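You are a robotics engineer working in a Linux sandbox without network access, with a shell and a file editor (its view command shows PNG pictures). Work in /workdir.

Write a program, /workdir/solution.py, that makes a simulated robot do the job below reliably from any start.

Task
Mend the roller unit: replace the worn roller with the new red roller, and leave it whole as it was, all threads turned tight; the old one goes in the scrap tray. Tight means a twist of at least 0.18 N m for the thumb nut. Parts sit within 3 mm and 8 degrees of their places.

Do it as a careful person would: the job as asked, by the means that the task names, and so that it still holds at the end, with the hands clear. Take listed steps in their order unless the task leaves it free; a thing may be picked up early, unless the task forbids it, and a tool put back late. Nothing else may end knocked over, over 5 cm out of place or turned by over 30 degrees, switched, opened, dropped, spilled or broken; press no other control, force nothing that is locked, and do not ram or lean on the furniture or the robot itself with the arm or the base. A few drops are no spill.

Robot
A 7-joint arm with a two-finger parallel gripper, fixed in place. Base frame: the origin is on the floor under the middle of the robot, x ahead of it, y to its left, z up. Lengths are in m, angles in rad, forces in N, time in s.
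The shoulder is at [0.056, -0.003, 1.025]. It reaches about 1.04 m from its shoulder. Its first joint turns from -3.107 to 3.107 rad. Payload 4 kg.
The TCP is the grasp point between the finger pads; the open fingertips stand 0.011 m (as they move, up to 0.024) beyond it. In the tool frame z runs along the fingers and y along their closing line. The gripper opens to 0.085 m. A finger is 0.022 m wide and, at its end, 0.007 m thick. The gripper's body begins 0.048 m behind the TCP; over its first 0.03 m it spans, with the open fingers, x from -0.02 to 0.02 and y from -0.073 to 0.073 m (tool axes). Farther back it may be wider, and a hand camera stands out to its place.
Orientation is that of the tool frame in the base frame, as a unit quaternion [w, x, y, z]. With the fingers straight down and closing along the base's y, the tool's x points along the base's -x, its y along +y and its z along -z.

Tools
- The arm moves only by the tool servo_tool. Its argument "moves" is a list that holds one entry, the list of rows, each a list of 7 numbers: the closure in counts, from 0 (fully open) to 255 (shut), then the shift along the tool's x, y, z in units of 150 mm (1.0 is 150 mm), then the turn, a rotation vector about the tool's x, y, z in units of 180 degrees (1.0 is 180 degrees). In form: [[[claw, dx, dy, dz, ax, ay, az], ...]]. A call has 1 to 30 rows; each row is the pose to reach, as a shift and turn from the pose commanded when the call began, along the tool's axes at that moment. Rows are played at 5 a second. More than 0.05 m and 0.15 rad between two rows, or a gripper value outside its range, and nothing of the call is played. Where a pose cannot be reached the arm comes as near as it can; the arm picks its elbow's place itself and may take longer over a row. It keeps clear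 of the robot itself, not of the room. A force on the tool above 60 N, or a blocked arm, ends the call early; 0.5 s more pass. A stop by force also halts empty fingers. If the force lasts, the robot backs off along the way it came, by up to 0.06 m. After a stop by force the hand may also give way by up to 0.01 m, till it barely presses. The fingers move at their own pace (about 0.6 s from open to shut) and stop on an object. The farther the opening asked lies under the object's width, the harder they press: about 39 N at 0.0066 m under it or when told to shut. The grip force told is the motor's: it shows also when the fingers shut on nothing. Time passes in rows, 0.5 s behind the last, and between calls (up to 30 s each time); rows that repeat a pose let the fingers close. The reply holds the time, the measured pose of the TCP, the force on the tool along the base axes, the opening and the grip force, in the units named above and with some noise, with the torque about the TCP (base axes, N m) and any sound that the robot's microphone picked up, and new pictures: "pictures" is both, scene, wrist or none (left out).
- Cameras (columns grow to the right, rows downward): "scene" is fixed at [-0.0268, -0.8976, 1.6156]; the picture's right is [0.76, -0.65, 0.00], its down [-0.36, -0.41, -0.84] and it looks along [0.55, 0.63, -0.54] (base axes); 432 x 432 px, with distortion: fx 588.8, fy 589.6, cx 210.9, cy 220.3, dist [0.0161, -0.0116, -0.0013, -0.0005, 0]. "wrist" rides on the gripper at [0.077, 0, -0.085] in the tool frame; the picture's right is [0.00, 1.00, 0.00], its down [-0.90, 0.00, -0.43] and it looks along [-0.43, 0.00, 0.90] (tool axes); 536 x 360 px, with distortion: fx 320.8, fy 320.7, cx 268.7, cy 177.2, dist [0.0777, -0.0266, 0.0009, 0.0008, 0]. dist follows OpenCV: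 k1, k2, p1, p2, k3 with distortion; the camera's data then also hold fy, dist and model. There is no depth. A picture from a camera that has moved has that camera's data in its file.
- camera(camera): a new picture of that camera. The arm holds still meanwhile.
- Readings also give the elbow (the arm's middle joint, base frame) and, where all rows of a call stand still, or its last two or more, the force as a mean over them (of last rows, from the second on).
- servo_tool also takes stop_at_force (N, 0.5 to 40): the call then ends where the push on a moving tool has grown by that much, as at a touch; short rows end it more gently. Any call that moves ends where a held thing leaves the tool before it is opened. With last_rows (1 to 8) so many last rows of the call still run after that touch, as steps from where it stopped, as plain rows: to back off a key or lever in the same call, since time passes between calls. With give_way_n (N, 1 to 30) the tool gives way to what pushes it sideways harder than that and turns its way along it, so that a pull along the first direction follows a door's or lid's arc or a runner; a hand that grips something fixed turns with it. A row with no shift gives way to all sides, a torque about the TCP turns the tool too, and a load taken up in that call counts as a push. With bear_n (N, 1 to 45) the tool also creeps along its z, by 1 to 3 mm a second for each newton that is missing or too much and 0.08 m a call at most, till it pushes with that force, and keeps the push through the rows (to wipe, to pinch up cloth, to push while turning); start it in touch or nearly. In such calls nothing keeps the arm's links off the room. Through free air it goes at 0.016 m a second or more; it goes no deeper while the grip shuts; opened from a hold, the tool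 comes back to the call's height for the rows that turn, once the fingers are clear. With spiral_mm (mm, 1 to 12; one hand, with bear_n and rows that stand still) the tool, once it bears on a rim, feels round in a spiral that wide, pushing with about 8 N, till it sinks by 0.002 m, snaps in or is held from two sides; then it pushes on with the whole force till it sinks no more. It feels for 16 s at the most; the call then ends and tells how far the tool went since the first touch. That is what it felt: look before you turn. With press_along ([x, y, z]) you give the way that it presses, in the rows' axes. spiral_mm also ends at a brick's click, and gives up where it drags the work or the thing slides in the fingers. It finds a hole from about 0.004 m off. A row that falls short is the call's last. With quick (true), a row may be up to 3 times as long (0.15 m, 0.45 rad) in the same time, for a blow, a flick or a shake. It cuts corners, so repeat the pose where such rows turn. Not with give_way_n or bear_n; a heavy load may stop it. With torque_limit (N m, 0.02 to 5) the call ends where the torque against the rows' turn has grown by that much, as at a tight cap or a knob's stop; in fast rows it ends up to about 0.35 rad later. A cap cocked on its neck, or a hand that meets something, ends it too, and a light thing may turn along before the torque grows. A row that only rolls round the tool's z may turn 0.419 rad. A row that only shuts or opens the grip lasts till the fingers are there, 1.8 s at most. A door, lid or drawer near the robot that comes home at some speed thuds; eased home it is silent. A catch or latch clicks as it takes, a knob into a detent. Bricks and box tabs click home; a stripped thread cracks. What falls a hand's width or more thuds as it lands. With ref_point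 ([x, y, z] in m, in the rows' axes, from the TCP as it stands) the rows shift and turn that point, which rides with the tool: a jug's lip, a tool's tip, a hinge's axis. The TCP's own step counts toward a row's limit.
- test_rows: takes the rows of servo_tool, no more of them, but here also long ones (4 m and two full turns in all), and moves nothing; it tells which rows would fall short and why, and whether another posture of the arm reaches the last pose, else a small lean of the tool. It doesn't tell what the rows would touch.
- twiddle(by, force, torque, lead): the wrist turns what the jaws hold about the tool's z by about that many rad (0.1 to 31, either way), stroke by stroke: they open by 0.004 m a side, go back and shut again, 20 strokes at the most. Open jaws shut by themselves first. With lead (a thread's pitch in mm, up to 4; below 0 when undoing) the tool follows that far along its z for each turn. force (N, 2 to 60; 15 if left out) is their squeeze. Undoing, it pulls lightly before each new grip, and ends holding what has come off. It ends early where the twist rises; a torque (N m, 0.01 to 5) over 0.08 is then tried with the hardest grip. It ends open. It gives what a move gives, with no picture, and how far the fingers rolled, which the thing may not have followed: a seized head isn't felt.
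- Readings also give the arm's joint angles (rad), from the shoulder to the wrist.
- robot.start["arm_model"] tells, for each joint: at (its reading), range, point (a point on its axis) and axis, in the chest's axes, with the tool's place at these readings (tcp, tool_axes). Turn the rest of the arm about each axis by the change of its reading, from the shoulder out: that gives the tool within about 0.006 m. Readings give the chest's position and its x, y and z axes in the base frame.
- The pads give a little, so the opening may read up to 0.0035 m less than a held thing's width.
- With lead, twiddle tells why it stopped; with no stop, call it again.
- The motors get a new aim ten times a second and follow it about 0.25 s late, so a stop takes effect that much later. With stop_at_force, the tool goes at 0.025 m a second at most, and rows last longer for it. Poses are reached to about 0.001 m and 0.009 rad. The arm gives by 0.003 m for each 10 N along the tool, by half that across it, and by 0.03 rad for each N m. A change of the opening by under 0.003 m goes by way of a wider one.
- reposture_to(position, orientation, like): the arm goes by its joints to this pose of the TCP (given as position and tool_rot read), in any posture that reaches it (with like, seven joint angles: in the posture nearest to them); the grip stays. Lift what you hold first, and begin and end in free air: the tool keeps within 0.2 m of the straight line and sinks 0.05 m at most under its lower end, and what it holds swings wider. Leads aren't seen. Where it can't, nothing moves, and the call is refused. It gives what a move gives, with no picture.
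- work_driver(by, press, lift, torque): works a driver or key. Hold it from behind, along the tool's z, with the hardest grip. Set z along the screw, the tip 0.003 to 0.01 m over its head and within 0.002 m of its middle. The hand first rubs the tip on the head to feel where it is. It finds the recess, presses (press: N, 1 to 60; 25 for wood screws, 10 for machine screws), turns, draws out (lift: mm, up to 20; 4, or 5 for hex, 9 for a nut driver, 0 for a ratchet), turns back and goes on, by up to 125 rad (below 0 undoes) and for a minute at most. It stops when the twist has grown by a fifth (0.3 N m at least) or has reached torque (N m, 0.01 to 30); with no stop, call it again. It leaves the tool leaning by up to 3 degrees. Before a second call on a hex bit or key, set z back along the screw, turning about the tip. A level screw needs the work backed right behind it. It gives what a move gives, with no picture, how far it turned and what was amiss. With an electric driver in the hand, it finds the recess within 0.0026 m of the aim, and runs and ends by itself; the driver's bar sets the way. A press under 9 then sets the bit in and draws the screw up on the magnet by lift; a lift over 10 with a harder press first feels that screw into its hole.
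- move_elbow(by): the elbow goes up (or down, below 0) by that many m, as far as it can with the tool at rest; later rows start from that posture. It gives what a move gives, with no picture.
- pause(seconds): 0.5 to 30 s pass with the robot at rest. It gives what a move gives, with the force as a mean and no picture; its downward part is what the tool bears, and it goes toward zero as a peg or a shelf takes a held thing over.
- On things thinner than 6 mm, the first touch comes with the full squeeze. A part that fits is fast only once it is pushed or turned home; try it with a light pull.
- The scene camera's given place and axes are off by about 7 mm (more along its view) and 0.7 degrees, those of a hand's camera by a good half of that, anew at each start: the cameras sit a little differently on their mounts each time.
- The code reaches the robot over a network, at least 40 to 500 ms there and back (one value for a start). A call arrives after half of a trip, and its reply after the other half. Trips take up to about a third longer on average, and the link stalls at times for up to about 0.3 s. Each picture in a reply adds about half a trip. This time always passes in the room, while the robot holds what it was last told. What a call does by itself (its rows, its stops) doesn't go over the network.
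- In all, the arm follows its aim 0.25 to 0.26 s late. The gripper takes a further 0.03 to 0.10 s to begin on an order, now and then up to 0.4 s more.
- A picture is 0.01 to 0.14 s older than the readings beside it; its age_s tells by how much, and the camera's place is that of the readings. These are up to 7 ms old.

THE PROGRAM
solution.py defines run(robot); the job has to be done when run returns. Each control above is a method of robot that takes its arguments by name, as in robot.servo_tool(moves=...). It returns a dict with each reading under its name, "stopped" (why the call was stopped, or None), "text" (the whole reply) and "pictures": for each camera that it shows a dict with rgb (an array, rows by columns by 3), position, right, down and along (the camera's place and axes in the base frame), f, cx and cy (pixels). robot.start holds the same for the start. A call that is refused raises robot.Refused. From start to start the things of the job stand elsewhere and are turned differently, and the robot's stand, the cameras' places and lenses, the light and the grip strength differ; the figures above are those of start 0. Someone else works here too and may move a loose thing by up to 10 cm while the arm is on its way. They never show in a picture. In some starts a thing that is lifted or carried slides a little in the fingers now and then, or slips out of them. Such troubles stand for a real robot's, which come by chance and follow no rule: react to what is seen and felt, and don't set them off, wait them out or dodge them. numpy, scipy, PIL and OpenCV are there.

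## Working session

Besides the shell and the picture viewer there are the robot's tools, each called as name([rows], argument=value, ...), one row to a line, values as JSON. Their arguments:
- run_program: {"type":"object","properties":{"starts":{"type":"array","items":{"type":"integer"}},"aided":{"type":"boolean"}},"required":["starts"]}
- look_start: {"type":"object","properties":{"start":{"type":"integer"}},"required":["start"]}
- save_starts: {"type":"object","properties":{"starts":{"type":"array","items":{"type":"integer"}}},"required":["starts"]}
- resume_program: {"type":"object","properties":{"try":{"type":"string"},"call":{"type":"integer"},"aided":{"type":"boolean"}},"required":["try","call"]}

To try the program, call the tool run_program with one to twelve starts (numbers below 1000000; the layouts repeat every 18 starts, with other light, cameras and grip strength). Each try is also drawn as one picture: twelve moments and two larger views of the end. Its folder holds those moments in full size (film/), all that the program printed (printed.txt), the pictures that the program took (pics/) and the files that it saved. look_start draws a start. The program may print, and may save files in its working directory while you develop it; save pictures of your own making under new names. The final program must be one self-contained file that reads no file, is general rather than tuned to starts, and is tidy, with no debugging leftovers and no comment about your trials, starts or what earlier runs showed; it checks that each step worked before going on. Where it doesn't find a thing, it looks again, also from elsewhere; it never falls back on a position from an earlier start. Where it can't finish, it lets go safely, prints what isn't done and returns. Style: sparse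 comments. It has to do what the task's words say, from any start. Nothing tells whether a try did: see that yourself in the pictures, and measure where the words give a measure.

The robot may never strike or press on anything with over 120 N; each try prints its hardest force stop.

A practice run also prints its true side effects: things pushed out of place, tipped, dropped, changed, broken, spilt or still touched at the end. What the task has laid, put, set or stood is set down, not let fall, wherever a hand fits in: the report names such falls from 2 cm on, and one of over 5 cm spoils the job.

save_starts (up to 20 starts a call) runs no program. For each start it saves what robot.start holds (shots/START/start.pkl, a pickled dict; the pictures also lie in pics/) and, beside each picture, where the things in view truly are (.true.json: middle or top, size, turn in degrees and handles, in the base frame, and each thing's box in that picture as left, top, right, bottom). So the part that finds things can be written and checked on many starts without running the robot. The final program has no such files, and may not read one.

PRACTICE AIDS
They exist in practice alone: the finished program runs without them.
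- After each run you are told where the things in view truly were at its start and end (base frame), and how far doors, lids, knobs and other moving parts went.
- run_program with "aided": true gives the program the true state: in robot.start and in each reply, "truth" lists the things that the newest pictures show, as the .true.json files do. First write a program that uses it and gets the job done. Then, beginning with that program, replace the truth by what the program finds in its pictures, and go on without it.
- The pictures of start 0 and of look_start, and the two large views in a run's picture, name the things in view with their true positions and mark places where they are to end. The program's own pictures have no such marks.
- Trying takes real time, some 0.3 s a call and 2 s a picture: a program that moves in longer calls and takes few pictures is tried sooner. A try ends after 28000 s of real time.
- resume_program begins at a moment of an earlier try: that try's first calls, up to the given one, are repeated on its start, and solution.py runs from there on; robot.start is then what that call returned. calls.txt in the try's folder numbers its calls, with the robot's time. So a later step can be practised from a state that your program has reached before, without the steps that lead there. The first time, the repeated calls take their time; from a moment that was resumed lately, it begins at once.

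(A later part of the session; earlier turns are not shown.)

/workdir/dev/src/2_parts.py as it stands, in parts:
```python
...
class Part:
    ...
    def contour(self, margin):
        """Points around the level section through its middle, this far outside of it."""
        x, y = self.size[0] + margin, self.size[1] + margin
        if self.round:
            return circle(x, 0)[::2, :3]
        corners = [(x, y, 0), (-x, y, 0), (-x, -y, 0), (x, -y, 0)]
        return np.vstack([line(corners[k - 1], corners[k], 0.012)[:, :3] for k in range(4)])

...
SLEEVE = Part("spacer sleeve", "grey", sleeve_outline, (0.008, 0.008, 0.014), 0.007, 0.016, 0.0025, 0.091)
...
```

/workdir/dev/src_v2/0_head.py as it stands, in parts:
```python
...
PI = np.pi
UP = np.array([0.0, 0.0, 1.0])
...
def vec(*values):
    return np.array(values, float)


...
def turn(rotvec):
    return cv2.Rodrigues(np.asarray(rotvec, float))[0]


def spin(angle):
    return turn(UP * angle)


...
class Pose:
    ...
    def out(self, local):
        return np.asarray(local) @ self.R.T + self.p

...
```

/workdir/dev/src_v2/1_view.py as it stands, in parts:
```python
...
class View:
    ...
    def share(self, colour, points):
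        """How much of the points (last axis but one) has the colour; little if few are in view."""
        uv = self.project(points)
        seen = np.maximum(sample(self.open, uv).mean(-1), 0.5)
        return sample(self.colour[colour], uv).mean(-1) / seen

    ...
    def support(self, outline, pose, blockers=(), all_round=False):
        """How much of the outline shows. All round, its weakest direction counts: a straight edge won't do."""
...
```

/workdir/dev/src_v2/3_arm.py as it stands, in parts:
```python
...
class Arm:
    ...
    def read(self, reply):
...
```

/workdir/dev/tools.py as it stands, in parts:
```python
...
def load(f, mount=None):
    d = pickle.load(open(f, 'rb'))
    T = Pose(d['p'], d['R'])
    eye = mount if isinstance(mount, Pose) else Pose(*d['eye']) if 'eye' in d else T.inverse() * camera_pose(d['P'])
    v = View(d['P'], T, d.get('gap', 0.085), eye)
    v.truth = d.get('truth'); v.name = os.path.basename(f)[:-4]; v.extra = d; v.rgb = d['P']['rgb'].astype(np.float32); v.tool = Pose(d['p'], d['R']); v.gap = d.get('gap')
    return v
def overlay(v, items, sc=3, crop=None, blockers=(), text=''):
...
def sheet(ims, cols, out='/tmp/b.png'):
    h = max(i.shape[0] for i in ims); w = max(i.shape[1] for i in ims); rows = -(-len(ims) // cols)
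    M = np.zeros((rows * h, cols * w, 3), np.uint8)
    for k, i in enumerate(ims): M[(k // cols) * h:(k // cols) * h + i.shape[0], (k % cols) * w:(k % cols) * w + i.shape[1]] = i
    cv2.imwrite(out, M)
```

```bash
cd /workdir; ls /tmp/mock1 | head -5; grep -n "##" /tmp/mock1/log.txt | head -40; sed -n 1,200p dev/mock.py | cut -c1-220 | head -150
```

```text
001_survey.pkl
002_survey.pkl
003_survey.pkl
004_survey.pkl
005_survey.pkl
77:## 69 call 28 [mock] moved tray
102:## 73 call 30 done: find the unit, the tray and the red roller
166:## 195 call 89 done: take off the left thumb nut
229:## 317 call 147 done: take off the right thumb nut
250:## 351 call 163 done: take off the finger guard
270:## 380 call 178 done: take off the left spacer sleeve
290:## 410 call 193 done: take off the right spacer sleeve
310:## 439 call 208 done: take off the top plate
315:## 444 call 211 done: tell which roller is worn
335:## 471 call 226 done: take off the thrust collar
345:## 487 call 233 [mock] slipped worn
346:## 487 call 233 [mock] landed worn at [-0.001 -0.068  0.   ] R22 1.0
348:## 488 call 234 worn roller: it slipped out of the fingers
376:## 524 call 252 [mock] slipped worn
377:## 524 call 252 [mock] landed worn at [ 0.193 -0.018  0.016] R22 0.0
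379:## 528 call 253 worn roller: it slipped out of the fingers
410:## 552 call 265 [mock] slipped worn
411:## 552 call 265 [mock] landed worn at [ 0.398 -0.013  0.004] R22 1.0
413:## 554 call 266 worn roller: it slipped out of the fingers
450:## 579 call 280 [mock] slipped worn
451:## 579 call 280 [mock] landed worn at [ 0.43  -0.045  0.004] R22 1.0
453:## 583 call 281 worn roller: it slipped out of the fingers
479:## 604 call 293 [mock] slipped worn
480:## 604 call 293 [mock] landed worn at [ 0.303 -0.046  0.016] R22 0.0
482:## 606 call 294 worn roller: it slipped out of the fingers
510:## 637 call 308 [mock] slipped worn
511:## 637 call 308 [mock] landed worn at [ 0.428 -0.044  0.004] R22 1.0
513:## 639 call 309 worn roller: it slipped out of the fingers
530:## 655 call 319 [mock] slipped worn
531:## 655 call 319 [mock] landed worn at [ 0.426 -0.042  0.004] R22 1.0
533:## 657 call 320 worn roller: it slipped out of the fingers
559:## 676 call 332 [mock] slipped worn
560:## 676 call 332 [mock] landed worn at [ 0.327 -0.031  0.016] R22 0.0
562:## 678 call 333 worn roller: it slipped out of the fingers
604:## 715 call 353 done: put the worn roller in the scrap tray
615:## 733 call 361 [mock] slipped red
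616:## 733 call 361 [mock] landed red at [-0.117  0.105  0.016] R22 0.0
618:## 735 call 362 red roller: it slipped out of the fingers
653:## 780 call 385 [mock] slipped red
654:## 780 call 385 [mock] landed red at [-0.174  0.135  0.016] R22 0.0
"""Rough kinematic stand-in for the robot, only to shake out logic errors."""
exec(open('/workdir/dev/tools.py').read())
import sys
LEVEL = 0.74
COL = dict(black=(38,38,42), yellow=(205,170,30), grey=(125,125,128), blue=(40,90,180), red=(190,45,40), brown=(130,88,62), steel=(185,185,185), dark=(52,50,58), white=(220,222,225), tray=(88,92,104), bench=(85,125,105),
def bx(lo, hi, c): return ('box', vec(*lo), vec(*hi), COL[c])
def cy(r, z0, z1, c, x=0, y=0): return ('cyl', vec(x-r, y-r, z0), vec(x+r, y+r, z1), COL[c])
def hole(r, z, x=0): return ('cyl', vec(x-r,-r,z-0.0001), vec(x+r,r,z+0.0001), (12,12,12))
SH = dict(
 nut=[cy(.0135,.005,.017,'black'), cy(.0088,0,.005,'black'), hole(.0033,.017), hole(.0033,0)],
 sleeve=[cy(.008,0,.014,'grey'), hole(.0037,.014), hole(.0037,0)],
 collar=[cy(.009,0,.009,'blue'), hole(.0046,.009), hole(.0046,0)],
 red=[cy(.0158,0,.05,'red'), cy(.0075,-.00005,.05005,'steel'), hole(.0046,.0501), hole(.0046,-.0001)],
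 worn=[cy(.0158,0,.05,'brown'), cy(.0075,-.00005,.05005,'steel'), hole(.0046,.0501), hole(.0046,-.0001)],
 guard=[bx(*block(.102,.017,.004),'yellow'), ('box',vec(-.0375,-.007,.004),vec(.0375,.007,.02),(225,190,40)), hole(.0036,.004,.088), hole(.0036,.004,-.088)],
 plate=[bx(*block(.102,.028,.005),'grey'), *(bx(*block(.05,.001,.0165,0,y),'steel') for y in (-.027,.027)), *(hole(.0046,.005,x) for x in SHAFTS), *(hole(.0036,.005,x) for x in STUDS)],
 tray=[bx(*b,'tray') for b in TRAY.blocks])
PROTO = dict(nut=NUT, sleeve=SLEEVE, collar=COLLAR, red=ROLLER, worn=ROLLER, guard=GUARD, plate=PLATE, tray=TRAY)
class Obj:
    def __init__(s, kind, pose, station=None):
        s.kind, s.pose, s.part, s.station, s.thread = kind, pose, PROTO[kind], station, None
    def pts(s, pose=None):
        pose = pose or s.pose
        if s.part.round: return pose.out(np.vstack([circle(s.part.size[0], z)[::3,:3] for z in (0 if s.kind!='nut' else .005, s.part.size[2])]+[circle(.004,0)[::4,:3]]))
        return s.part.points(pose)
class Refused(Exception): pass
class Mock:
    Refused = Refused
    def __init__(s, seed, drop=0.0, slide=0.0, move=0.0):
        s.rng = r = np.random.default_rng(seed); s.drop, s.slide, s.move = drop, slide, move
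        s.unit = Pose(vec(r.choice([.56,.66,.71,.71]), r.uniform(-.15,0), LEVEL), spin(PI/2+r.uniform(-.02,.02)))
        at = lambda k, x: Obj(k, s.unit*Pose(vec(x,0,PROTO[k].seat), np.eye(3)), x)
        w = SHAFTS[r.integers(3)]; s.w = w
        s.objs = [at('nut',.088), at('nut',-.088), at('guard',0), at('sleeve',.088), at('sleeve',-.088), at('plate',0), at('collar',w), at('worn',w)]
        for o in s.objs[:2]: o.thread = 0.0
        s.objs.append(Obj('tray', s.unit*Pose(vec(r.uniform(.24,.36), r.uniform(-.08,.12),0), spin(r.uniform(-.5,.5)))))
        s.objs.append(Obj('red', s.unit*Pose(vec(*[(-.3,-.07),(-.2,.15),(0.0,.09),(-.1,-.075),(-.25,.05)][r.integers(5)],0), np.eye(3))))
        s.frame = [bx(*BASE,'dark'), bx(*block(.102,.028,.026),'grey'), *(cy(.0077,.007,.0075,'steel',x,y) for x,y in product((-.118,.118),(-.026,.026))),
            *(cy(.006,0,.086,'steel',x) for x in STUDS), *(cy(.003,0,STUD_TOP,'steel',x) for x in STUDS), *(cy(.004,0,SHAFT_TOP,'steel',x) for x in SHAFTS),
            *(cy(.0115,.026,.076,'white',x) for x in SHAFTS if x!=w), *(cy(.009,.076,.085,'blue',x) for x in SHAFTS if x!=w)]
        s.leaf = s.unit*Pose(vec(0,-.17,0), turn([.45,0,0]))
        s.tool = Pose(vec(.2462,-.2844,1.1123), tool_axes(0)); s.yaw = 0.0; s.gap = .085; s.held = None; s.clock = 0.; s.calls = 0; s.pics = 0; s.events = []
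        c = np.array([[0,1,0],[-.9024,0,-.4309],[-.4309,0,.9024]]).T
        s.eye0 = Pose(vec(.077,0,-.085), c); s.eye = s.eye0*Pose(r.normal(0,.002,3), turn(r.normal(0,.004,3)))
        s.K = dict(f=320.8, fy=320.7, cx=268.7, cy=177.2, dist=np.array([.0777,-.0266,.0009,.0008,0]))
        u, v = np.meshgrid((np.arange(1072)+.5)/2-.5, (np.arange(720)+.5)/2-.5)
        n = cv2.undistortPoints(np.dstack([u,v]).reshape(-1,1,2), np.array([[320.8,0,268.7],[0,320.7,177.2],[0,0,1]]), s.K['dist']).reshape(720,1072,2)
        s.rays = np.dstack([n, np.ones((720,1072))]).astype(np.float32)
        s.start = s.reply(None, True); s.start['arm_model'] = pickle.load(open('/workdir/shots/0/start.pkl','rb'))['arm_model']; s.start['chest position'] = [0,0,1.025]
    def note(s, t): s.events.append(t); print('[mock]', t)
    def render(s):
        cam = s.tool*s.eye; Z = np.full((720,1072), 1e9, np.float32); im = np.empty((720,1072,3), np.float32); im[:] = COL['floor']
        h, tp = s.gap/2, fingertip(s.gap)
        items = [(ORIGIN, [bx((s.unit.p[0]-.37,-.7,.7),(1.1,.55,LEVEL),'bench')]), (s.unit, s.frame), (s.leaf, [bx((-.16,-.003,0),(.16,0,.29),'white')]),
                 (s.tool, [b for sd in (-1,1) for b in (bx((-.011,min(sd*h,sd*(h+.007)),-.03),(.011,max(sd*h,sd*(h+.007)),tp),'finger'), bx((-.016,min(sd*h,sd*(h+.03)),-.07),(.016,max(sd*h,sd*(h+.03)),tp-.04),'finger'), 
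        items += [(o.pose, SH[o.kind]) for o in s.objs]
        for pose, shapes in items:
            o = pose.into(cam.p).astype(np.float32); M = (pose.R.T@cam.R).astype(np.float32); light = (vec(.3,.2,.93)@pose.R)
            for kind, lo, hi, col in shapes:
                c = cam.into(pose.out(np.array(list(product(*zip(lo,hi))))))
                if c[:,2].max() < .01: continue
                if c[:,2].min() > .01:
                    n = c[:,:2]/c[:,2:]; uv = np.vstack([n,n*1.08])*641+[537,354]; u0,v0 = np.clip(uv.min(0)-6,0,[1072,720]).astype(int); u1,v1 = np.clip(uv.max(0)+6,0,[1072,720]).astype(int)
                    if u1<=u0 or v1<=v0: continue
                else: u0,v0,u1,v1 = 0,0,1072,720
                d = s.rays[v0:v1,u0:u1]@M.T+np.float32(1e-9); t0 = (lo.astype(np.float32)-o)/d; t1 = (hi.astype(np.float32)-o)/d; a, b = np.minimum(t0,t1), np.maximum(t0,t1)
                if kind=='box':
                    t = np.maximum(np.maximum(a[...,0],a[...,1]),a[...,2]); e = np.minimum(np.minimum(b[...,0],b[...,1]),b[...,2])
                    sh = np.where(t==a[...,2], abs(light[2]), np.where(t==a[...,1], abs(light[1]), abs(light[0])))
                else:
                    q = o[:2]-(lo+hi)[:2]/2; A = d[...,0]**2+d[...,1]**2; B = d[...,0]*q[0]+d[...,1]*q[1]; D = B*B-A*(q@q-((hi-lo)[0]/2)**2); sq = np.sqrt(np.maximum(D,0))
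                    t = np.maximum((-B-sq)/A, a[...,2]); e = np.where(D>0, np.minimum((-B+sq)/A, b[...,2]), -1); sh = np.where(t==a[...,2], .6+.4*abs(light[2]), .3)
                m = (t<e)&(t>.01)&(t<Z[v0:v1,u0:u1]); Z[v0:v1,u0:u1][m] = t[m]; im[v0:v1,u0:u1][m] = (.55+.5*sh[m])[:,None]*vec(*col)
        im = cv2.GaussianBlur(cv2.resize(im,(536,360),interpolation=cv2.INTER_AREA),(0,0),.6)+s.rng.normal(0,1.0,(360,536,3))
        g = s.tool*s.eye0; s.pics += 1
        return dict(rgb=np.clip(im,0,255).astype(np.uint8), position=g.p, right=g.R[:,0], down=g.R[:,1], along=g.R[:,2], **s.K)
    def mid(s): return PI+np.arctan2(s.tool.p[1]+.003, s.tool.p[0]-.056)
    def reply(s, stopped, pic=False):
        s.calls += 1
        if s.calls > 6000: raise RuntimeError('budget')
        x,y,z,w = Rotation.from_matrix(s.tool.R).as_quat()
        return {'truth':[dict(name=o.kind,centre=np.round(o.pose.p,4),yaw=round(o.pose.heading,2),tilt=round(o.pose.R[2,2],1)) for o in s.objs if o.station is None], 'position':np.round(s.tool.p,4).tolist(), 'tool_rot':[
    def reposture_to(s, position, orientation, like=None):
        w,x,y,z = orientation; s.tool = Pose(vec(*position), Rotation.from_quat([x,y,z,w]).as_matrix()); s.yaw = yaw_of(s.tool.R)%(2*PI); s.clock += 12
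        return s.reply(None)
    def pause(s, seconds): s.clock += seconds; return s.reply(None)
    def solids(s, skip):
        out = [(n, Box(s.unit, lo, hi)) for n,(k,lo,hi,c) in enumerate(s.frame)]+[('leaflet',Box(s.leaf,(-.16,-.003,0),(.16,0,.29))), ('bench',Box(ORIGIN,(0,-1,0),(2,1,LEVEL)))]
        for o in s.objs:
            if o is not skip: out += [(o.kind, Box(o.pose, lo*vec(k,k,1), hi*vec(k,k,1))) for kind,lo,hi,c in SH[o.kind] if hi[2]-lo[2]>.001 for k in [.85 if kind=='cyl' else 1]]
        return out
    def pin(s, o, pose):
        """Station if the part is lined up with its pins."""
        q = s.unit.into(pose.p)
        if pose.R[2,2]<.99 or o.kind=='tray': return None
        for x in (0,) if not o.part.round else STUDS if o.kind in ('nut','sleeve') else (s.w,):
            if np.hypot(q[0]-x,q[1]) < .0022 and (o.part.round or abs(wrap(pose.heading-s.unit.heading,PI))<.02): return x
    def floor(s, o, x):
        below = dict(nut=('guard',), guard=('sleeve',), sleeve=('plate',), plate=(), collar=('red','worn'), red=(), worn=())[o.kind]
        if below and not any(p.kind in below and p.station is not None for p in s.objs): s.note('BAD nothing under '+o.kind) if 'BAD nothing under '+o.kind not in s.events else 0
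        return LEVEL+o.part.seat+(THREAD_LENGTH if o.kind=='nut' else 0)
    def top(s, o): return LEVEL+(STUD_TOP if o.kind in ('nut','sleeve','guard','plate') else SHAFT_TOP)
    def blocked(s, tool):
        o = s.held; pts = tool.out(s.hp)
        if norm(tool.out(-UP*.31)-vec(.0556,-.003,1.025))>.735: return 'BAD out of reach'
        if o:
            pose = tool*s.grip; x = s.pin(o, pose)
            if o.thread is not None:
                if abs(tool.p[2]-s.z0-(o.thread-s.t0))>.0022: return 'thread'
            elif o.station is not None and x is None and pose.p[2]<s.top(o): return 'BAD sideways on studs'
            elif x is not None:
                if pose.p[2] < s.floor(o,x)-.0005: return 'seat'
            else: pts = np.vstack([pts, o.pts(pose)])
        lo, hi = pts.min(0), pts.max(0)
        for n,b in s.sol:
            if (b.pose.p-norm(b.half)<hi).all() and (b.pose.p+norm(b.half)>lo).all() and b.top>lo[2] and b.distance(pts).min() < -.0004: return 'hit %s'%n
    def land(s, o, scatter):
        r = s.rng; mid = o.pose.out(UP*o.part.middle); x = s.pin(o, o.pose)
        if x is not None and o.pose.p[2]<s.top(o)+.005:
            o.pose = s.unit*Pose(vec(x,0,s.floor(o,x)-LEVEL), np.eye(3)); o.station = x; return
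        o.station = None; rests = o.part.rests()
        for k in range(300):
            if scatter: axes, h = rests[r.choice([0,0,len(rests)-1,r.integers(len(rests)),r.integers(len(rests))])]; axes = axes if o.part.round else spin(o.pose.heading+r.normal(0,.3))
            else:
                axes = o.part.settled(o.pose, 0).R; h = 0
            p = mid+(r.normal(0,.01+.001*k,3) if scatter else 0); pose = Pose(p-axes[:,2]*o.part.middle, axes)
            fl = LEVEL+(TRAY_FLOOR if s.objs[8].part.boxes(s.objs[8].pose)[0].plan_distance(p)<0 else 0)
            fall = o.pts(pose)[:,2].min()-fl; pose.p[2] -= fall; fall = o.pts()[:,2].min()-fl
            if not scatter:
                if fall>.004: s.note('BAD let fall %s %.3f'%(o.kind,fall)); return s.land(o, True)
                break
            if min(b.distance(o.pts(pose)+UP*.001).min() for n,b in s.solids(o)) > 0: break
        o.pose = pose
        if scatter: s.note('landed %s at %s R22 %.1f'%(o.kind, np.round(s.unit.into(pose.p),3), pose.R[2,2]))
    def claw(s, want):
        if s.held:
            if want>s.gap+.001:
                o, s.held = s.held, None
                if o.thread is None: s.land(o, False)
                s.gap = want
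            return
        if want<s.gap:
            best = None
            for o in s.objs:
                if o.kind=='tray': continue
                q = np.vstack([s.tool.into(Box(o.pose,lo,hi).points(.002)) for k,lo,hi,c in SH[o.kind]]) if not o.part.round else s.tool.into(o.pose.out(np.vstack([circle(o.part.size[0],z)[:,:3] for z in np.linspace(.005
                q = q[(abs(q[:,0])<.011)&(q[:,2]<fingertip(o.part.width))&(q[:,2]>-.03)&(abs(q[:,1])<s.gap/2+.0005)]
                if len(q) and np.ptp(q[:,1])>want and (best is None or np.ptp(q[:,1])>best[0]): best = (np.ptp(q[:,1]), (q[:,1].max()+q[:,1].min())/2, o)
            if best:
                w, c, o = best
```

```bash
cd /workdir; cat dev/tools.py | cut -c1-200; ls shots | head -30; ls runs/025_start9 | head -20
```

```text
import pickle, glob, os, time
for _f in sorted(glob.glob('/workdir/dev/src/*.py')): exec(compile(open(_f).read(), _f, 'exec'))
def load(f, mount=None):
    d = pickle.load(open(f, 'rb'))
    T = Pose(d['p'], d['R'])
    eye = mount if isinstance(mount, Pose) else Pose(*d['eye']) if 'eye' in d else T.inverse() * camera_pose(d['P'])
    v = View(d['P'], T, d.get('gap', 0.085), eye)
    v.truth = d.get('truth'); v.name = os.path.basename(f)[:-4]; v.extra = d; v.rgb = d['P']['rgb'].astype(np.float32); v.tool = Pose(d['p'], d['R']); v.gap = d.get('gap')
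    return v
def overlay(v, items, sc=3, crop=None, blockers=(), text=''):
    im = cv2.resize(np.clip((v.rgb / 255) ** 0.8 * 255, 0, 255).astype(np.uint8)[:, :, ::-1], None, fx=sc, fy=sc, interpolation=cv2.INTER_CUBIC)
    for outline, pose in items:
        for u in v.trace(outline, pose, blockers)[1]:
            cv2.circle(im, tuple(int(round(t * 4)) for t in (u + 0.5) * sc - 0.5), 4, (255, 0, 255), -1, cv2.LINE_AA, 2)
    if crop is not None:
        u = (v.project(crop[0]) * sc).astype(int); h = int(crop[1] * sc)
        im = cv2.copyMakeBorder(im, 2000, 2000, 2000, 2000, 0)[u[1] + 2000 - h:u[1] + 2000 + h, u[0] + 2000 - h:u[0] + 2000 + h].copy()
    cv2.putText(im, v.name + ' ' + text, (3, 12), 0, 0.4, (0, 255, 255), 1)
    return im
def sheet(ims, cols, out='/tmp/b.png'):
    h = max(i.shape[0] for i in ims); w = max(i.shape[1] for i in ims); rows = -(-len(ims) // cols)
    M = np.zeros((rows * h, cols * w, 3), np.uint8)
    for k, i in enumerate(ims): M[(k // cols) * h:(k // cols) * h + i.shape[0], (k % cols) * w:(k % cols) * w + i.shape[1]] = i
    cv2.imwrite(out, M)
0
1
10
11
12
13
14
15
16
17
2
3
4
5
6
7
8
9
001_survey.pkl
002_survey.pkl
003_survey.pkl
004_survey.pkl
005_survey.pkl
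006_calibrate.pkl
007_calibrate.pkl
008_calibrate.pkl
009_calibrate.pkl
010_calibrate.pkl
011_see_on_studs.pkl
012_see_loose.pkl
013_see_on_studs.pkl
014_lookouts.pkl
015_see_loose.pkl
016_see_loose.pkl
017_see_loose.pkl
018_see_loose.pkl
019_see_on_studs.pkl
020_see_loose.pkl
```

```bash
cd /workdir; grep -n "##" /tmp/mock1/log.txt | tail -n +41 | cut -c1-160; grep -n "landed sleeve" /tmp/mock1/log.txt
```

```text
656:## 784 call 386 red roller: it slipped out of the fingers
704:## 858 call 419 done: fit the red roller
726:## 886 call 434 done: fit the thrust collar
747:## 913 call 448 done: fit the top plate
758:## 927 call 456 [mock] slipped sleeve
759:## 927 call 456 [mock] landed sleeve at [-0.125  0.088  0.008] R22 0.0
761:## 929 call 457 right spacer sleeve: it slipped out of the fingers
837:## 1047 call 511 done: fit the right spacer sleeve
848:## 1062 call 519 [mock] slipped sleeve
849:## 1062 call 519 [mock] landed sleeve at [0.093 0.069 0.008] R22 0.0
851:## 1064 call 520 left spacer sleeve: it slipped out of the fingers
997:## 1270 call 607 [mock] moved nut
1011:## 1302 call 617 [mock] BAD crash: hit leaflet
1014:## 1307 call 619 left spacer sleeve: the hand met something on its way
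1132:## 1463 call 683 [mock] moved nut
1188:## 1567 call 721 [mock] BAD crash: hit leaflet
1191:## 1572 call 723 left spacer sleeve: the hand met something on its way
1366:## 1832 call 825 [mock] BAD crash: hit leaflet
1369:## 1837 call 827 left spacer sleeve: the hand met something on its way
1527:## 2073 call 922 [mock] BAD crash: hit leaflet
1530:## 2078 call 924 left spacer sleeve: the hand met something on its way
1592:## 2180 call 963 [mock] BAD let fall sleeve 0.006
1593:## 2180 call 963 [mock] landed sleeve at [0.13  0.132 0.008] R22 0.0
1633:## 2239 call 985 [mock] BAD let fall sleeve 0.006
1634:## 2239 call 985 [mock] landed sleeve at [0.09  0.139 0.008] R22 0.0
1654:## 2269 call 999 [mock] slipped sleeve
1655:## 2269 call 999 [mock] landed sleeve at [0.105 0.137 0.008] R22 0.0
1657:## 2270 call 1000 left spacer sleeve: it slipped out of the fingers
1684:## 2296 call 1014 [mock] slipped sleeve
1685:## 2296 call 1014 [mock] landed sleeve at [0.116 0.122 0.   ] R22 1.0
1687:## 2297 call 1015 left spacer sleeve: it slipped out of the fingers
1711:## 2315 call 1026 [mock] slipped sleeve
1712:## 2315 call 1026 [mock] landed sleeve at [ 0.069 -0.071  0.008] R22 0.0
1714:## 2318 call 1027 left spacer sleeve: it slipped out of the fingers
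1947:## 2654 call 1159 Stopped: the left spacer sleeve is not to be found
1948:## 2654 call 1159 Not done: fit the left spacer sleeve; fit the finger guard; fit the right thumb nut; fit the left thumb nut; tighten the left thumb nut; 
759:## 927 call 456 [mock] landed sleeve at [-0.125  0.088  0.008] R22 0.0
849:## 1062 call 519 [mock] landed sleeve at [0.093 0.069 0.008] R22 0.0
1593:## 2180 call 963 [mock] landed sleeve at [0.13  0.132 0.008] R22 0.0
1634:## 2239 call 985 [mock] landed sleeve at [0.09  0.139 0.008] R22 0.0
1655:## 2269 call 999 [mock] landed sleeve at [0.105 0.137 0.008] R22 0.0
1685:## 2296 call 1014 [mock] landed sleeve at [0.116 0.122 0.   ] R22 1.0
1712:## 2315 call 1026 [mock] landed sleeve at [ 0.069 -0.071  0.008] R22 0.0
```

View /workdir/runs/025_start9/film.png

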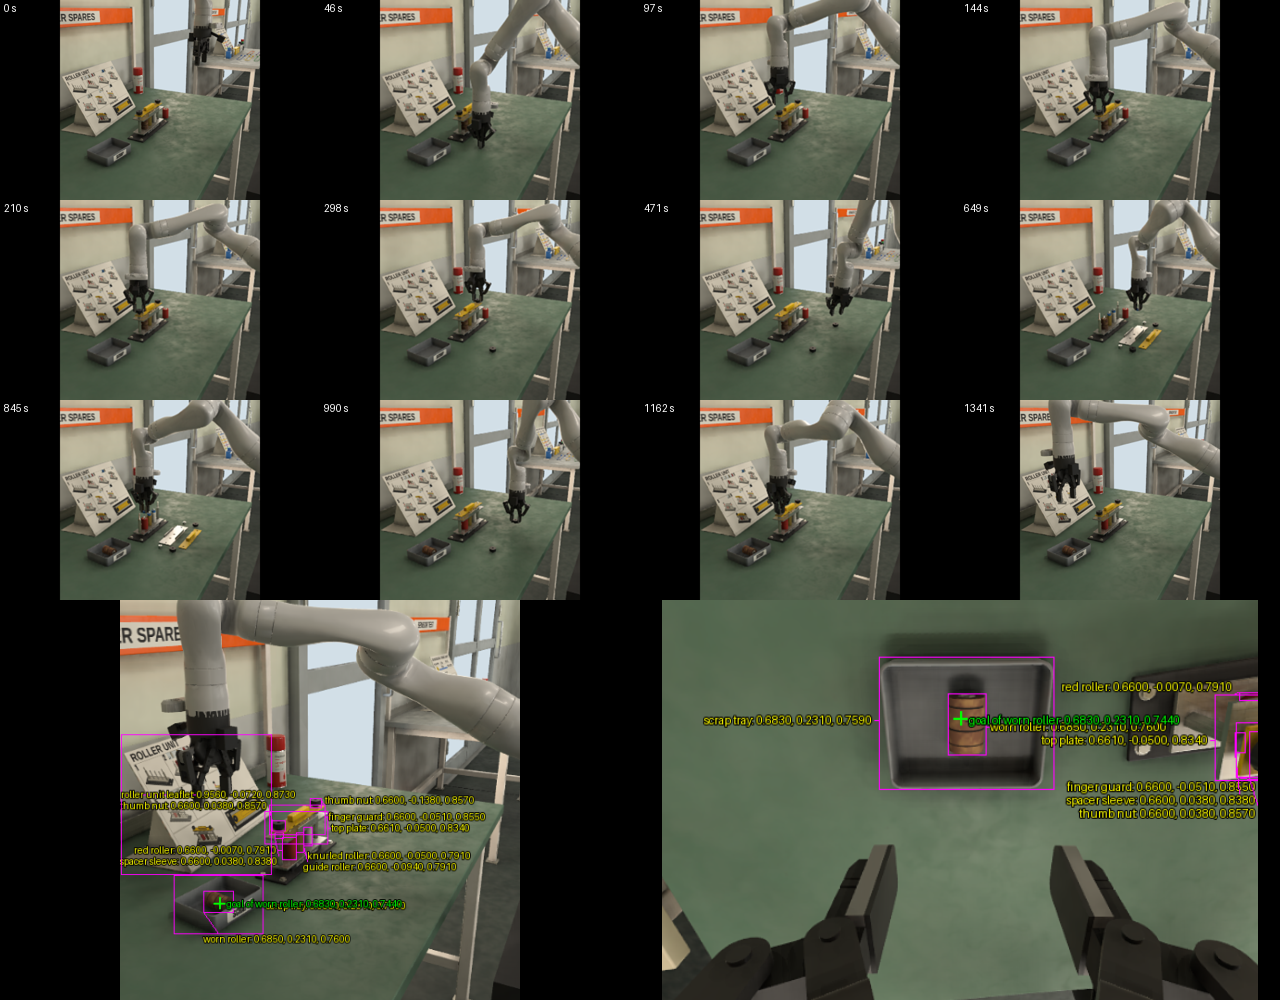

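```bash
cd /workdir; sed -n 848,925p /tmp/mock1/log.txt | sed 's/ M \[[^]]*\]//; s/J\[[^]]*\]//; s/\(PIC [^ ]*\) .*/\1/' | cut -c1-190
```

```text
## 1062 call 519 [mock] slipped sleeve
## 1062 call 519 [mock] landed sleeve at [0.093 0.069 0.008] R22 0.0
520 1064.4 travel<insert<transfer 12  [0.5991, 0.1059, 0.8769] yaw 1.557 tilt 0.000  F [0, 0, 0] gap 0 0 STOP held thing left held thing left
## 1064 call 520 left spacer sleeve: it slipped out of the fingers
521 1065.6 fingers<spread<lookouts<search_small<locate 2  [0.5991, 0.1059, 0.8769] yaw 1.557 tilt 0.000  F [0, 0, 0] gap 0.0855 0  None
522 1067.6 travel<lookouts<search_small<locate<transfer 6  [0.5991, 0.1058, 0.9397] yaw 1.557 tilt 0.000  F [0, 0, 0] gap 0.0855 0  None
523 1068.6 look<lookouts<search_small<locate<transfer 1 {'pictures': 'wrist'} [0.5991, 0.1058, 0.9397] yaw 1.557 tilt 0.000  F [0, 0, 0] gap 0.0855 0  None
   PIC 079_lookouts
524 1072.8 travel<lookouts<search_small<locate<transfer 17  [0.5991, 0.1058, 0.9397] yaw 3.127 tilt 0.000  F [0, 0, 0] gap 0.0855 0  None
525 1073.8 look<lookouts<search_small<locate<transfer 1 {'pictures': 'wrist'} [0.5991, 0.1058, 0.9397] yaw 3.127 tilt 0.000  F [0, 0, 0] gap 0.0855 0  None
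   PIC 080_lookouts
526 1078.0 travel<lookouts<search_small<locate<transfer 17  [0.5991, 0.1058, 0.9397] yaw -1.585 tilt 0.000  F [0, 0, 0] gap 0.0855 0  None
527 1079.0 look<lookouts<search_small<locate<transfer 1 {'pictures': 'wrist'} [0.5991, 0.1058, 0.9397] yaw -1.585 tilt 0.000  F [0, 0, 0] gap 0.0855 0  None
   PIC 081_lookouts
     ev tumbled left spacer sleeve 0.36 [0.5982 0.0918 0.7476] h -0.787 tilt 90
528 1080.2 fingers<spread<see_loose<search_small<locate 2  [0.5991, 0.1058, 0.9397] yaw -1.585 tilt 0.000  F [0, 0, 0] gap 0.04 0  None
529 1083.0 travel<see_loose<search_small<locate<transfer 10  [0.5944, 0.0956, 0.8577] yaw -0.787 tilt 0.360  F [0, 0, 0] gap 0.04 0  None
530 1084.0 look<see_loose<search_small<locate<transfer 1 {'pictures': 'wrist'} [0.5944, 0.0956, 0.8577] yaw -0.787 tilt 0.360  F [0, 0, 0] gap 0.04 0  None
   PIC 082_see_loose
     ev see_loose left spacer sleeve 0.29 [0.6034 0.0966 0.7476] h -0.815 up 0.01
     ev sightings left spacer sleeve 0.26 [0.591  0.0965 0.7477] h 0.780 up 0.00
531 1085.2 fingers<spread<see_on_studs<search_small<locate 2  [0.5944, 0.0956, 0.8577] yaw -0.787 tilt 0.360  F [0, 0, 0] gap 0.030000000000000002 0  None
532 1090.8 travel<see_on_studs<search_small<locate<transfer 24  [0.6371, 0.086, 0.8919] yaw 2.979 tilt 0.130  F [0, 0, 0] gap 0.030000000000000002 0  None
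533 1094.4 travel<see_on_studs<search_small<locate<transfer 14  [0.6612, 0.0806, 0.8924] yaw 1.557 tilt 0.000  F [0, 0, 0] gap 0.030000000000000002 0  None
534 1095.4 look<see_on_studs<search_small<locate<transfer 1 {'pictures': 'wrist'} [0.6612, 0.0806, 0.8924] yaw 1.557 tilt 0.000  F [0, 0, 0] gap 0.030000000000000002 0  None
   PIC 083_see_on_studs
     ev see_on_studs left spacer sleeve 0.04 [0.6613 0.0806 0.8449] h 1.557 up 1.00
535 1101.0 travel<see_on_studs<search_small<locate<transfer 24  [0.6612, 0.0806, 0.8924] yaw -2.235 tilt 0.000  F [0, 0, 0] gap 0.030000000000000002 0  None
536 1103.2 travel<see_on_studs<search_small<locate<transfer 7  [0.6613, 0.0806, 0.8924] yaw -1.585 tilt 0.000  F [0, 0, 0] gap 0.030000000000000002 0  None
537 1104.2 look<see_on_studs<search_small<locate<transfer 1 {'pictures': 'wrist'} [0.6613, 0.0806, 0.8924] yaw -1.585 tilt 0.000  F [0, 0, 0] gap 0.030000000000000002 0  None
   PIC 084_see_on_studs
     ev see_on_studs left spacer sleeve 0.13 [0.6611 0.0805 0.8457] h 1.557 up 1.00
538 1105.4 fingers<spread<lookouts<search_small<locate 2  [0.6613, 0.0806, 0.8924] yaw -1.585 tilt 0.000  F [0, 0, 0] gap 0.0855 0  None
539 1111.0 travel<lookouts<search_small<locate<transfer 24  [0.612, -0.0183, 0.9316] yaw 2.207 tilt 0.000  F [0, 0, 0] gap 0.0855 0  None
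540 1113.2 travel<lookouts<search_small<locate<transfer 7  [0.5991, -0.0442, 0.9397] yaw 1.557 tilt 0.000  F [0, 0, 0] gap 0.0855 0  None
541 1114.2 look<lookouts<search_small<locate<transfer 1 {'pictures': 'wrist'} [0.5991, -0.0442, 0.9397] yaw 1.557 tilt 0.000  F [0, 0, 0] gap 0.0855 0  None
   PIC 085_lookouts
     ev sightings left spacer sleeve 0.64 [0.5921 0.0854 0.7477] h 2.373 up -0.00
542 1115.4 fingers<spread<see_loose<search_small<locate 2  [0.5991, -0.0442, 0.9397] yaw 1.557 tilt 0.000  F [0, 0, 0] gap 0.04 0  None
543 1118.4 travel<see_loose<search_small<locate<transfer 11  [0.593, 0.0941, 0.8577] yaw 2.373 tilt 0.360  F [0, 0, 0] gap 0.04 0  None
544 1119.4 look<see_loose<search_small<locate<transfer 1 {'pictures': 'wrist'} [0.593, 0.0941, 0.8577] yaw 2.373 tilt 0.360  F [0, 0, 0] gap 0.04 0  None
   PIC 086_see_loose
     ev see_loose left spacer sleeve 0.28 [0.5919 0.0853 0.7477] h 2.363 up -0.00
     ev sightings left spacer sleeve 0.26 [0.593  0.0866 0.7477] h 2.342 up -0.00
     ev sightings left spacer sleeve 0.38 [0.5984 0.0909 0.7397] h 0.001 up 1.00
545 1120.6 fingers<spread<lookouts<search_small<locate 2  [0.593, 0.0941, 0.8577] yaw 2.373 tilt 0.360  F [0, 0, 0] gap 0.0855 0  None
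546 1123.4 travel<lookouts<search_small<locate<transfer 10  [0.5991, -0.0441, 0.9397] yaw 3.127 tilt 0.000  F [0, 0, 0] gap 0.0855 0  None
547 1124.4 look<lookouts<search_small<locate<transfer 1 {'pictures': 'wrist'} [0.5991, -0.0441, 0.9397] yaw 3.127 tilt 0.000  F [0, 0, 0] gap 0.0855 0  None
   PIC 087_lookouts
     ev sightings left spacer sleeve 0.27 [0.593  0.0865 0.7477] h 2.376 up -0.00
548 1128.6 travel<lookouts<search_small<locate<transfer 17  [0.5991, -0.0442, 0.9397] yaw -1.585 tilt 0.000  F [0, 0, 0] gap 0.0855 0  None
549 1129.6 look<lookouts<search_small<locate<transfer 1 {'pictures': 'wrist'} [0.5991, -0.0442, 0.9397] yaw -1.585 tilt 0.000  F [0, 0, 0] gap 0.0855 0  None
   PIC 088_lookouts
     ev tumbled left spacer sleeve 0.00 [ 0.659  -0.0957  0.8367] h 0.323 tilt 4
550 1135.2 travel<lookouts<search_small<locate<transfer 24  [0.4801, 0.0748, 0.9397] yaw 2.207 tilt 0.000  F [0, 0, 0] gap 0.0855 0  None
551 1137.4 travel<lookouts<search_small<locate<transfer 7  [0.4491, 0.1059, 0.9397] yaw 1.557 tilt 0.000  F [0, 0, 0] gap 0.0855 0  None
552 1138.4 look<lookouts<search_small<locate<transfer 1 {'pictures': 'wrist'} [0.4491, 0.1059, 0.9397] yaw 1.557 tilt 0.000  F [0, 0, 0] gap 0.0855 0  None
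   PIC 089_lookouts
     ev sightings left spacer sleeve 0.68 [0.5918 0.0854 0.7477] h 2.363 up -0.00
     ev sightings left spacer sleeve 0.34 [0.5972 0.0926 0.7397] h 0.000 up 1.00
553 1139.6 fingers<spread<see_loose<search_small<locate 2  [0.4491, 0.1059, 0.9397] yaw 1.557 tilt 0.000  F [0, 0, 0] gap 0.04 0  None
554 1142.6 travel<see_loose<search_small<locate<transfer 11  [0.593, 0.0942, 0.8577] yaw 2.363 tilt 0.360  F [0, 0, 0] gap 0.04 0  None
555 1143.6 look<see_loose<search_small<locate<transfer 1 {'pictures': 'wrist'} [0.593, 0.0942, 0.8577] yaw 2.363 tilt 0.360  F [0, 0, 0] gap 0.04 0  None
   PIC 090_see_loose
     ev see_loose left spacer sleeve 0.29 [0.5919 0.0853 0.7477] h 2.357 up -0.00
     ev sightings left spacer sleeve 0.29 [0.5919 0.0853 0.7477] h 2.357 up -0.00
     ev sightings left spacer sleeve 0.39 [0.5987 0.0907 0.7397] h -0.029 up 1.00
556 1144.8 fingers<spread<lookouts<search_small<locate 2  [0.593, 0.0942, 0.8577] yaw 2.363 tilt 0.360  F [0, 0, 0] gap 0.0855 0  None
557 1147.8 travel<lookouts<search_small<locate<transfer 11  [0.7491, 0.1058, 0.9397] yaw 1.557 tilt 0.040  F [0, 0, 0] gap 0.0855 0  None
558 1148.8 look<lookouts<search_small<locate<transfer 1 {'pictures': 'wrist'} [0.7491, 0.1058, 0.9397] yaw 1.557 tilt 0.040  F [0, 0, 0] gap 0.0855 0  None
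   PIC 091_lookouts
559 1153.0 travel<lookouts<search_small<locate<transfer 17  [0.7491, 0.1058, 0.9397] yaw 3.128 tilt 0.040  F [0, 0, 0] gap 0.0855 0  None
560 1154.0 look<lookouts<search_small<locate<transfer 1 {'pictures': 'wrist'} [0.7491, 0.1058, 0.9397] yaw 3.128 tilt 0.040  F [0, 0, 0] gap 0.0855 0  None
   PIC 092_lookouts
561 1158.2 travel<lookouts<search_small<locate<transfer 17  [0.7491, 0.1059, 0.9397] yaw -1.585 tilt 0.040  F [0, 0, 0] gap 0.0855 0  None
562 1159.2 look<lookouts<search_small<locate<transfer 1 {'pictures': 'wrist'} [0.7491, 0.1059, 0.9397] yaw -1.585 tilt 0.040  F [0, 0, 0] gap 0.0855 0  None
   PIC 093_lookouts
     ev sightings left spacer sleeve 0.68 [0.5929 0.0866 0.7477] h 2.354 up 0.00
```

```bash
cd /workdir; cat > /tmp/a.py <<'E'
exec(open('/workdir/dev/tools.py').read())
ims=[]
p = Pose(vec(0.5919,0.0853,0.7477), spin(2.36)@turn([PI/2,0,0]))
for n in ('079_lookouts','080_lookouts','081_lookouts','082_see_loose','085_lookouts','086_see_loose'):
    v = load('/tmp/mock1/%s.pkl'%n)
    ims.append(overlay(v, [(sleeve_outline,p)], sc=6, crop=(p.out(UP*.007),35), text='%.2f %.2f %.2f'%(v.support(sleeve_outline,p),v.support(sleeve_outline,p,all_round=True), v.share('grey',p.out(SLEEVE.contour(-.003)+UP*.007)))))
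sheet(ims,3)
E
python3 /tmp/a.py; grep -l "sleeve" runs/0*/log.txt | head -30; grep -h "spacer sleeve" runs/0*/log.txt | grep "^     ev" | grep -v "up 1.00" | head -20
```

```text
runs/006_start17/log.txt
runs/006_start3/log.txt
runs/006_start5/log.txt
runs/006_start7/log.txt
runs/008_start0/log.txt
runs/008_start11/log.txt
runs/008_start3/log.txt
runs/008_start5/log.txt
runs/009_start0/log.txt
runs/009_start12/log.txt
runs/009_start14/log.txt
runs/009_start7/log.txt
runs/019_start12/log.txt
runs/020_start12/log.txt
runs/021_start12/log.txt
runs/022_start12/log.txt
runs/023_start12/log.txt
runs/024_start12/log.txt
runs/025_start14/log.txt
runs/025_start4/log.txt
runs/025_start6/log.txt
runs/025_start9/log.txt
     ev sightings right spacer sleeve 0.41 [ 0.6826 -0.0855  0.7741] h 1.173 up -0.00
     ev sightings right spacer sleeve 0.50 [ 0.7127 -0.238   0.8391] h 0.680 up 0.00
     ev sightings right spacer sleeve 0.45 [ 0.7078 -0.2419  0.8391] h 0.757 up -0.00
     ev sightings right spacer sleeve 0.40 [ 0.5781 -0.2878  0.7481] h 1.455 up 0.00
     ev sightings right spacer sleeve 0.46 [ 0.5804 -0.2932  0.7481] h 2.781 up -0.00
     ev sightings right spacer sleeve 0.40 [ 0.5819 -0.2801  0.7481] h 0.287 up 0.00
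     ev sightings right spacer sleeve 0.42 [ 0.5723 -0.2878  0.7481] h 1.869 up -0.00
     ev sightings right spacer sleeve 0.38 [ 0.583  -0.2871  0.7481] h 2.980 up -0.00
     ev sightings right spacer sleeve 0.28 [ 0.5778 -0.2715  0.7481] h 0.414 up 0.00
     ev sightings right spacer sleeve 0.32 [ 0.6703 -0.0619  0.7551] h 1.567 up -0.00
     ev sightings right spacer sleeve 0.75 [ 0.6701 -0.1041  0.7551] h 1.613 up 0.00
     ev sightings right spacer sleeve 0.72 [ 0.6797 -0.0739  0.8391] h 1.576 up 0.00
     ev sightings right spacer sleeve 0.28 [ 0.6705 -0.0722  0.7551] h 1.567 up -0.00
     ev sightings right spacer sleeve 0.28 [ 0.671  -0.1754  0.7551] h 1.574 up -0.00
     ev sightings right spacer sleeve 0.26 [ 0.6709 -0.1223  0.7551] h 1.534 up -0.00
     ev sightings right spacer sleeve 0.55 [ 0.6252 -0.2605  0.7481] h 0.936 up 0.00
     ev sightings right spacer sleeve 0.50 [ 0.6243 -0.2706  0.7481] h 2.110 up 0.00
     ev sightings right spacer sleeve 0.43 [ 0.6314 -0.2666  0.7481] h 2.216 up -0.00
     ev sightings right spacer sleeve 0.47 [ 0.6285 -0.2742  0.7481] h 2.661 up -0.00
     ev sightings right spacer sleeve 0.48 [ 0.6313 -0.2601  0.7481] h 0.651 up -0.00
```

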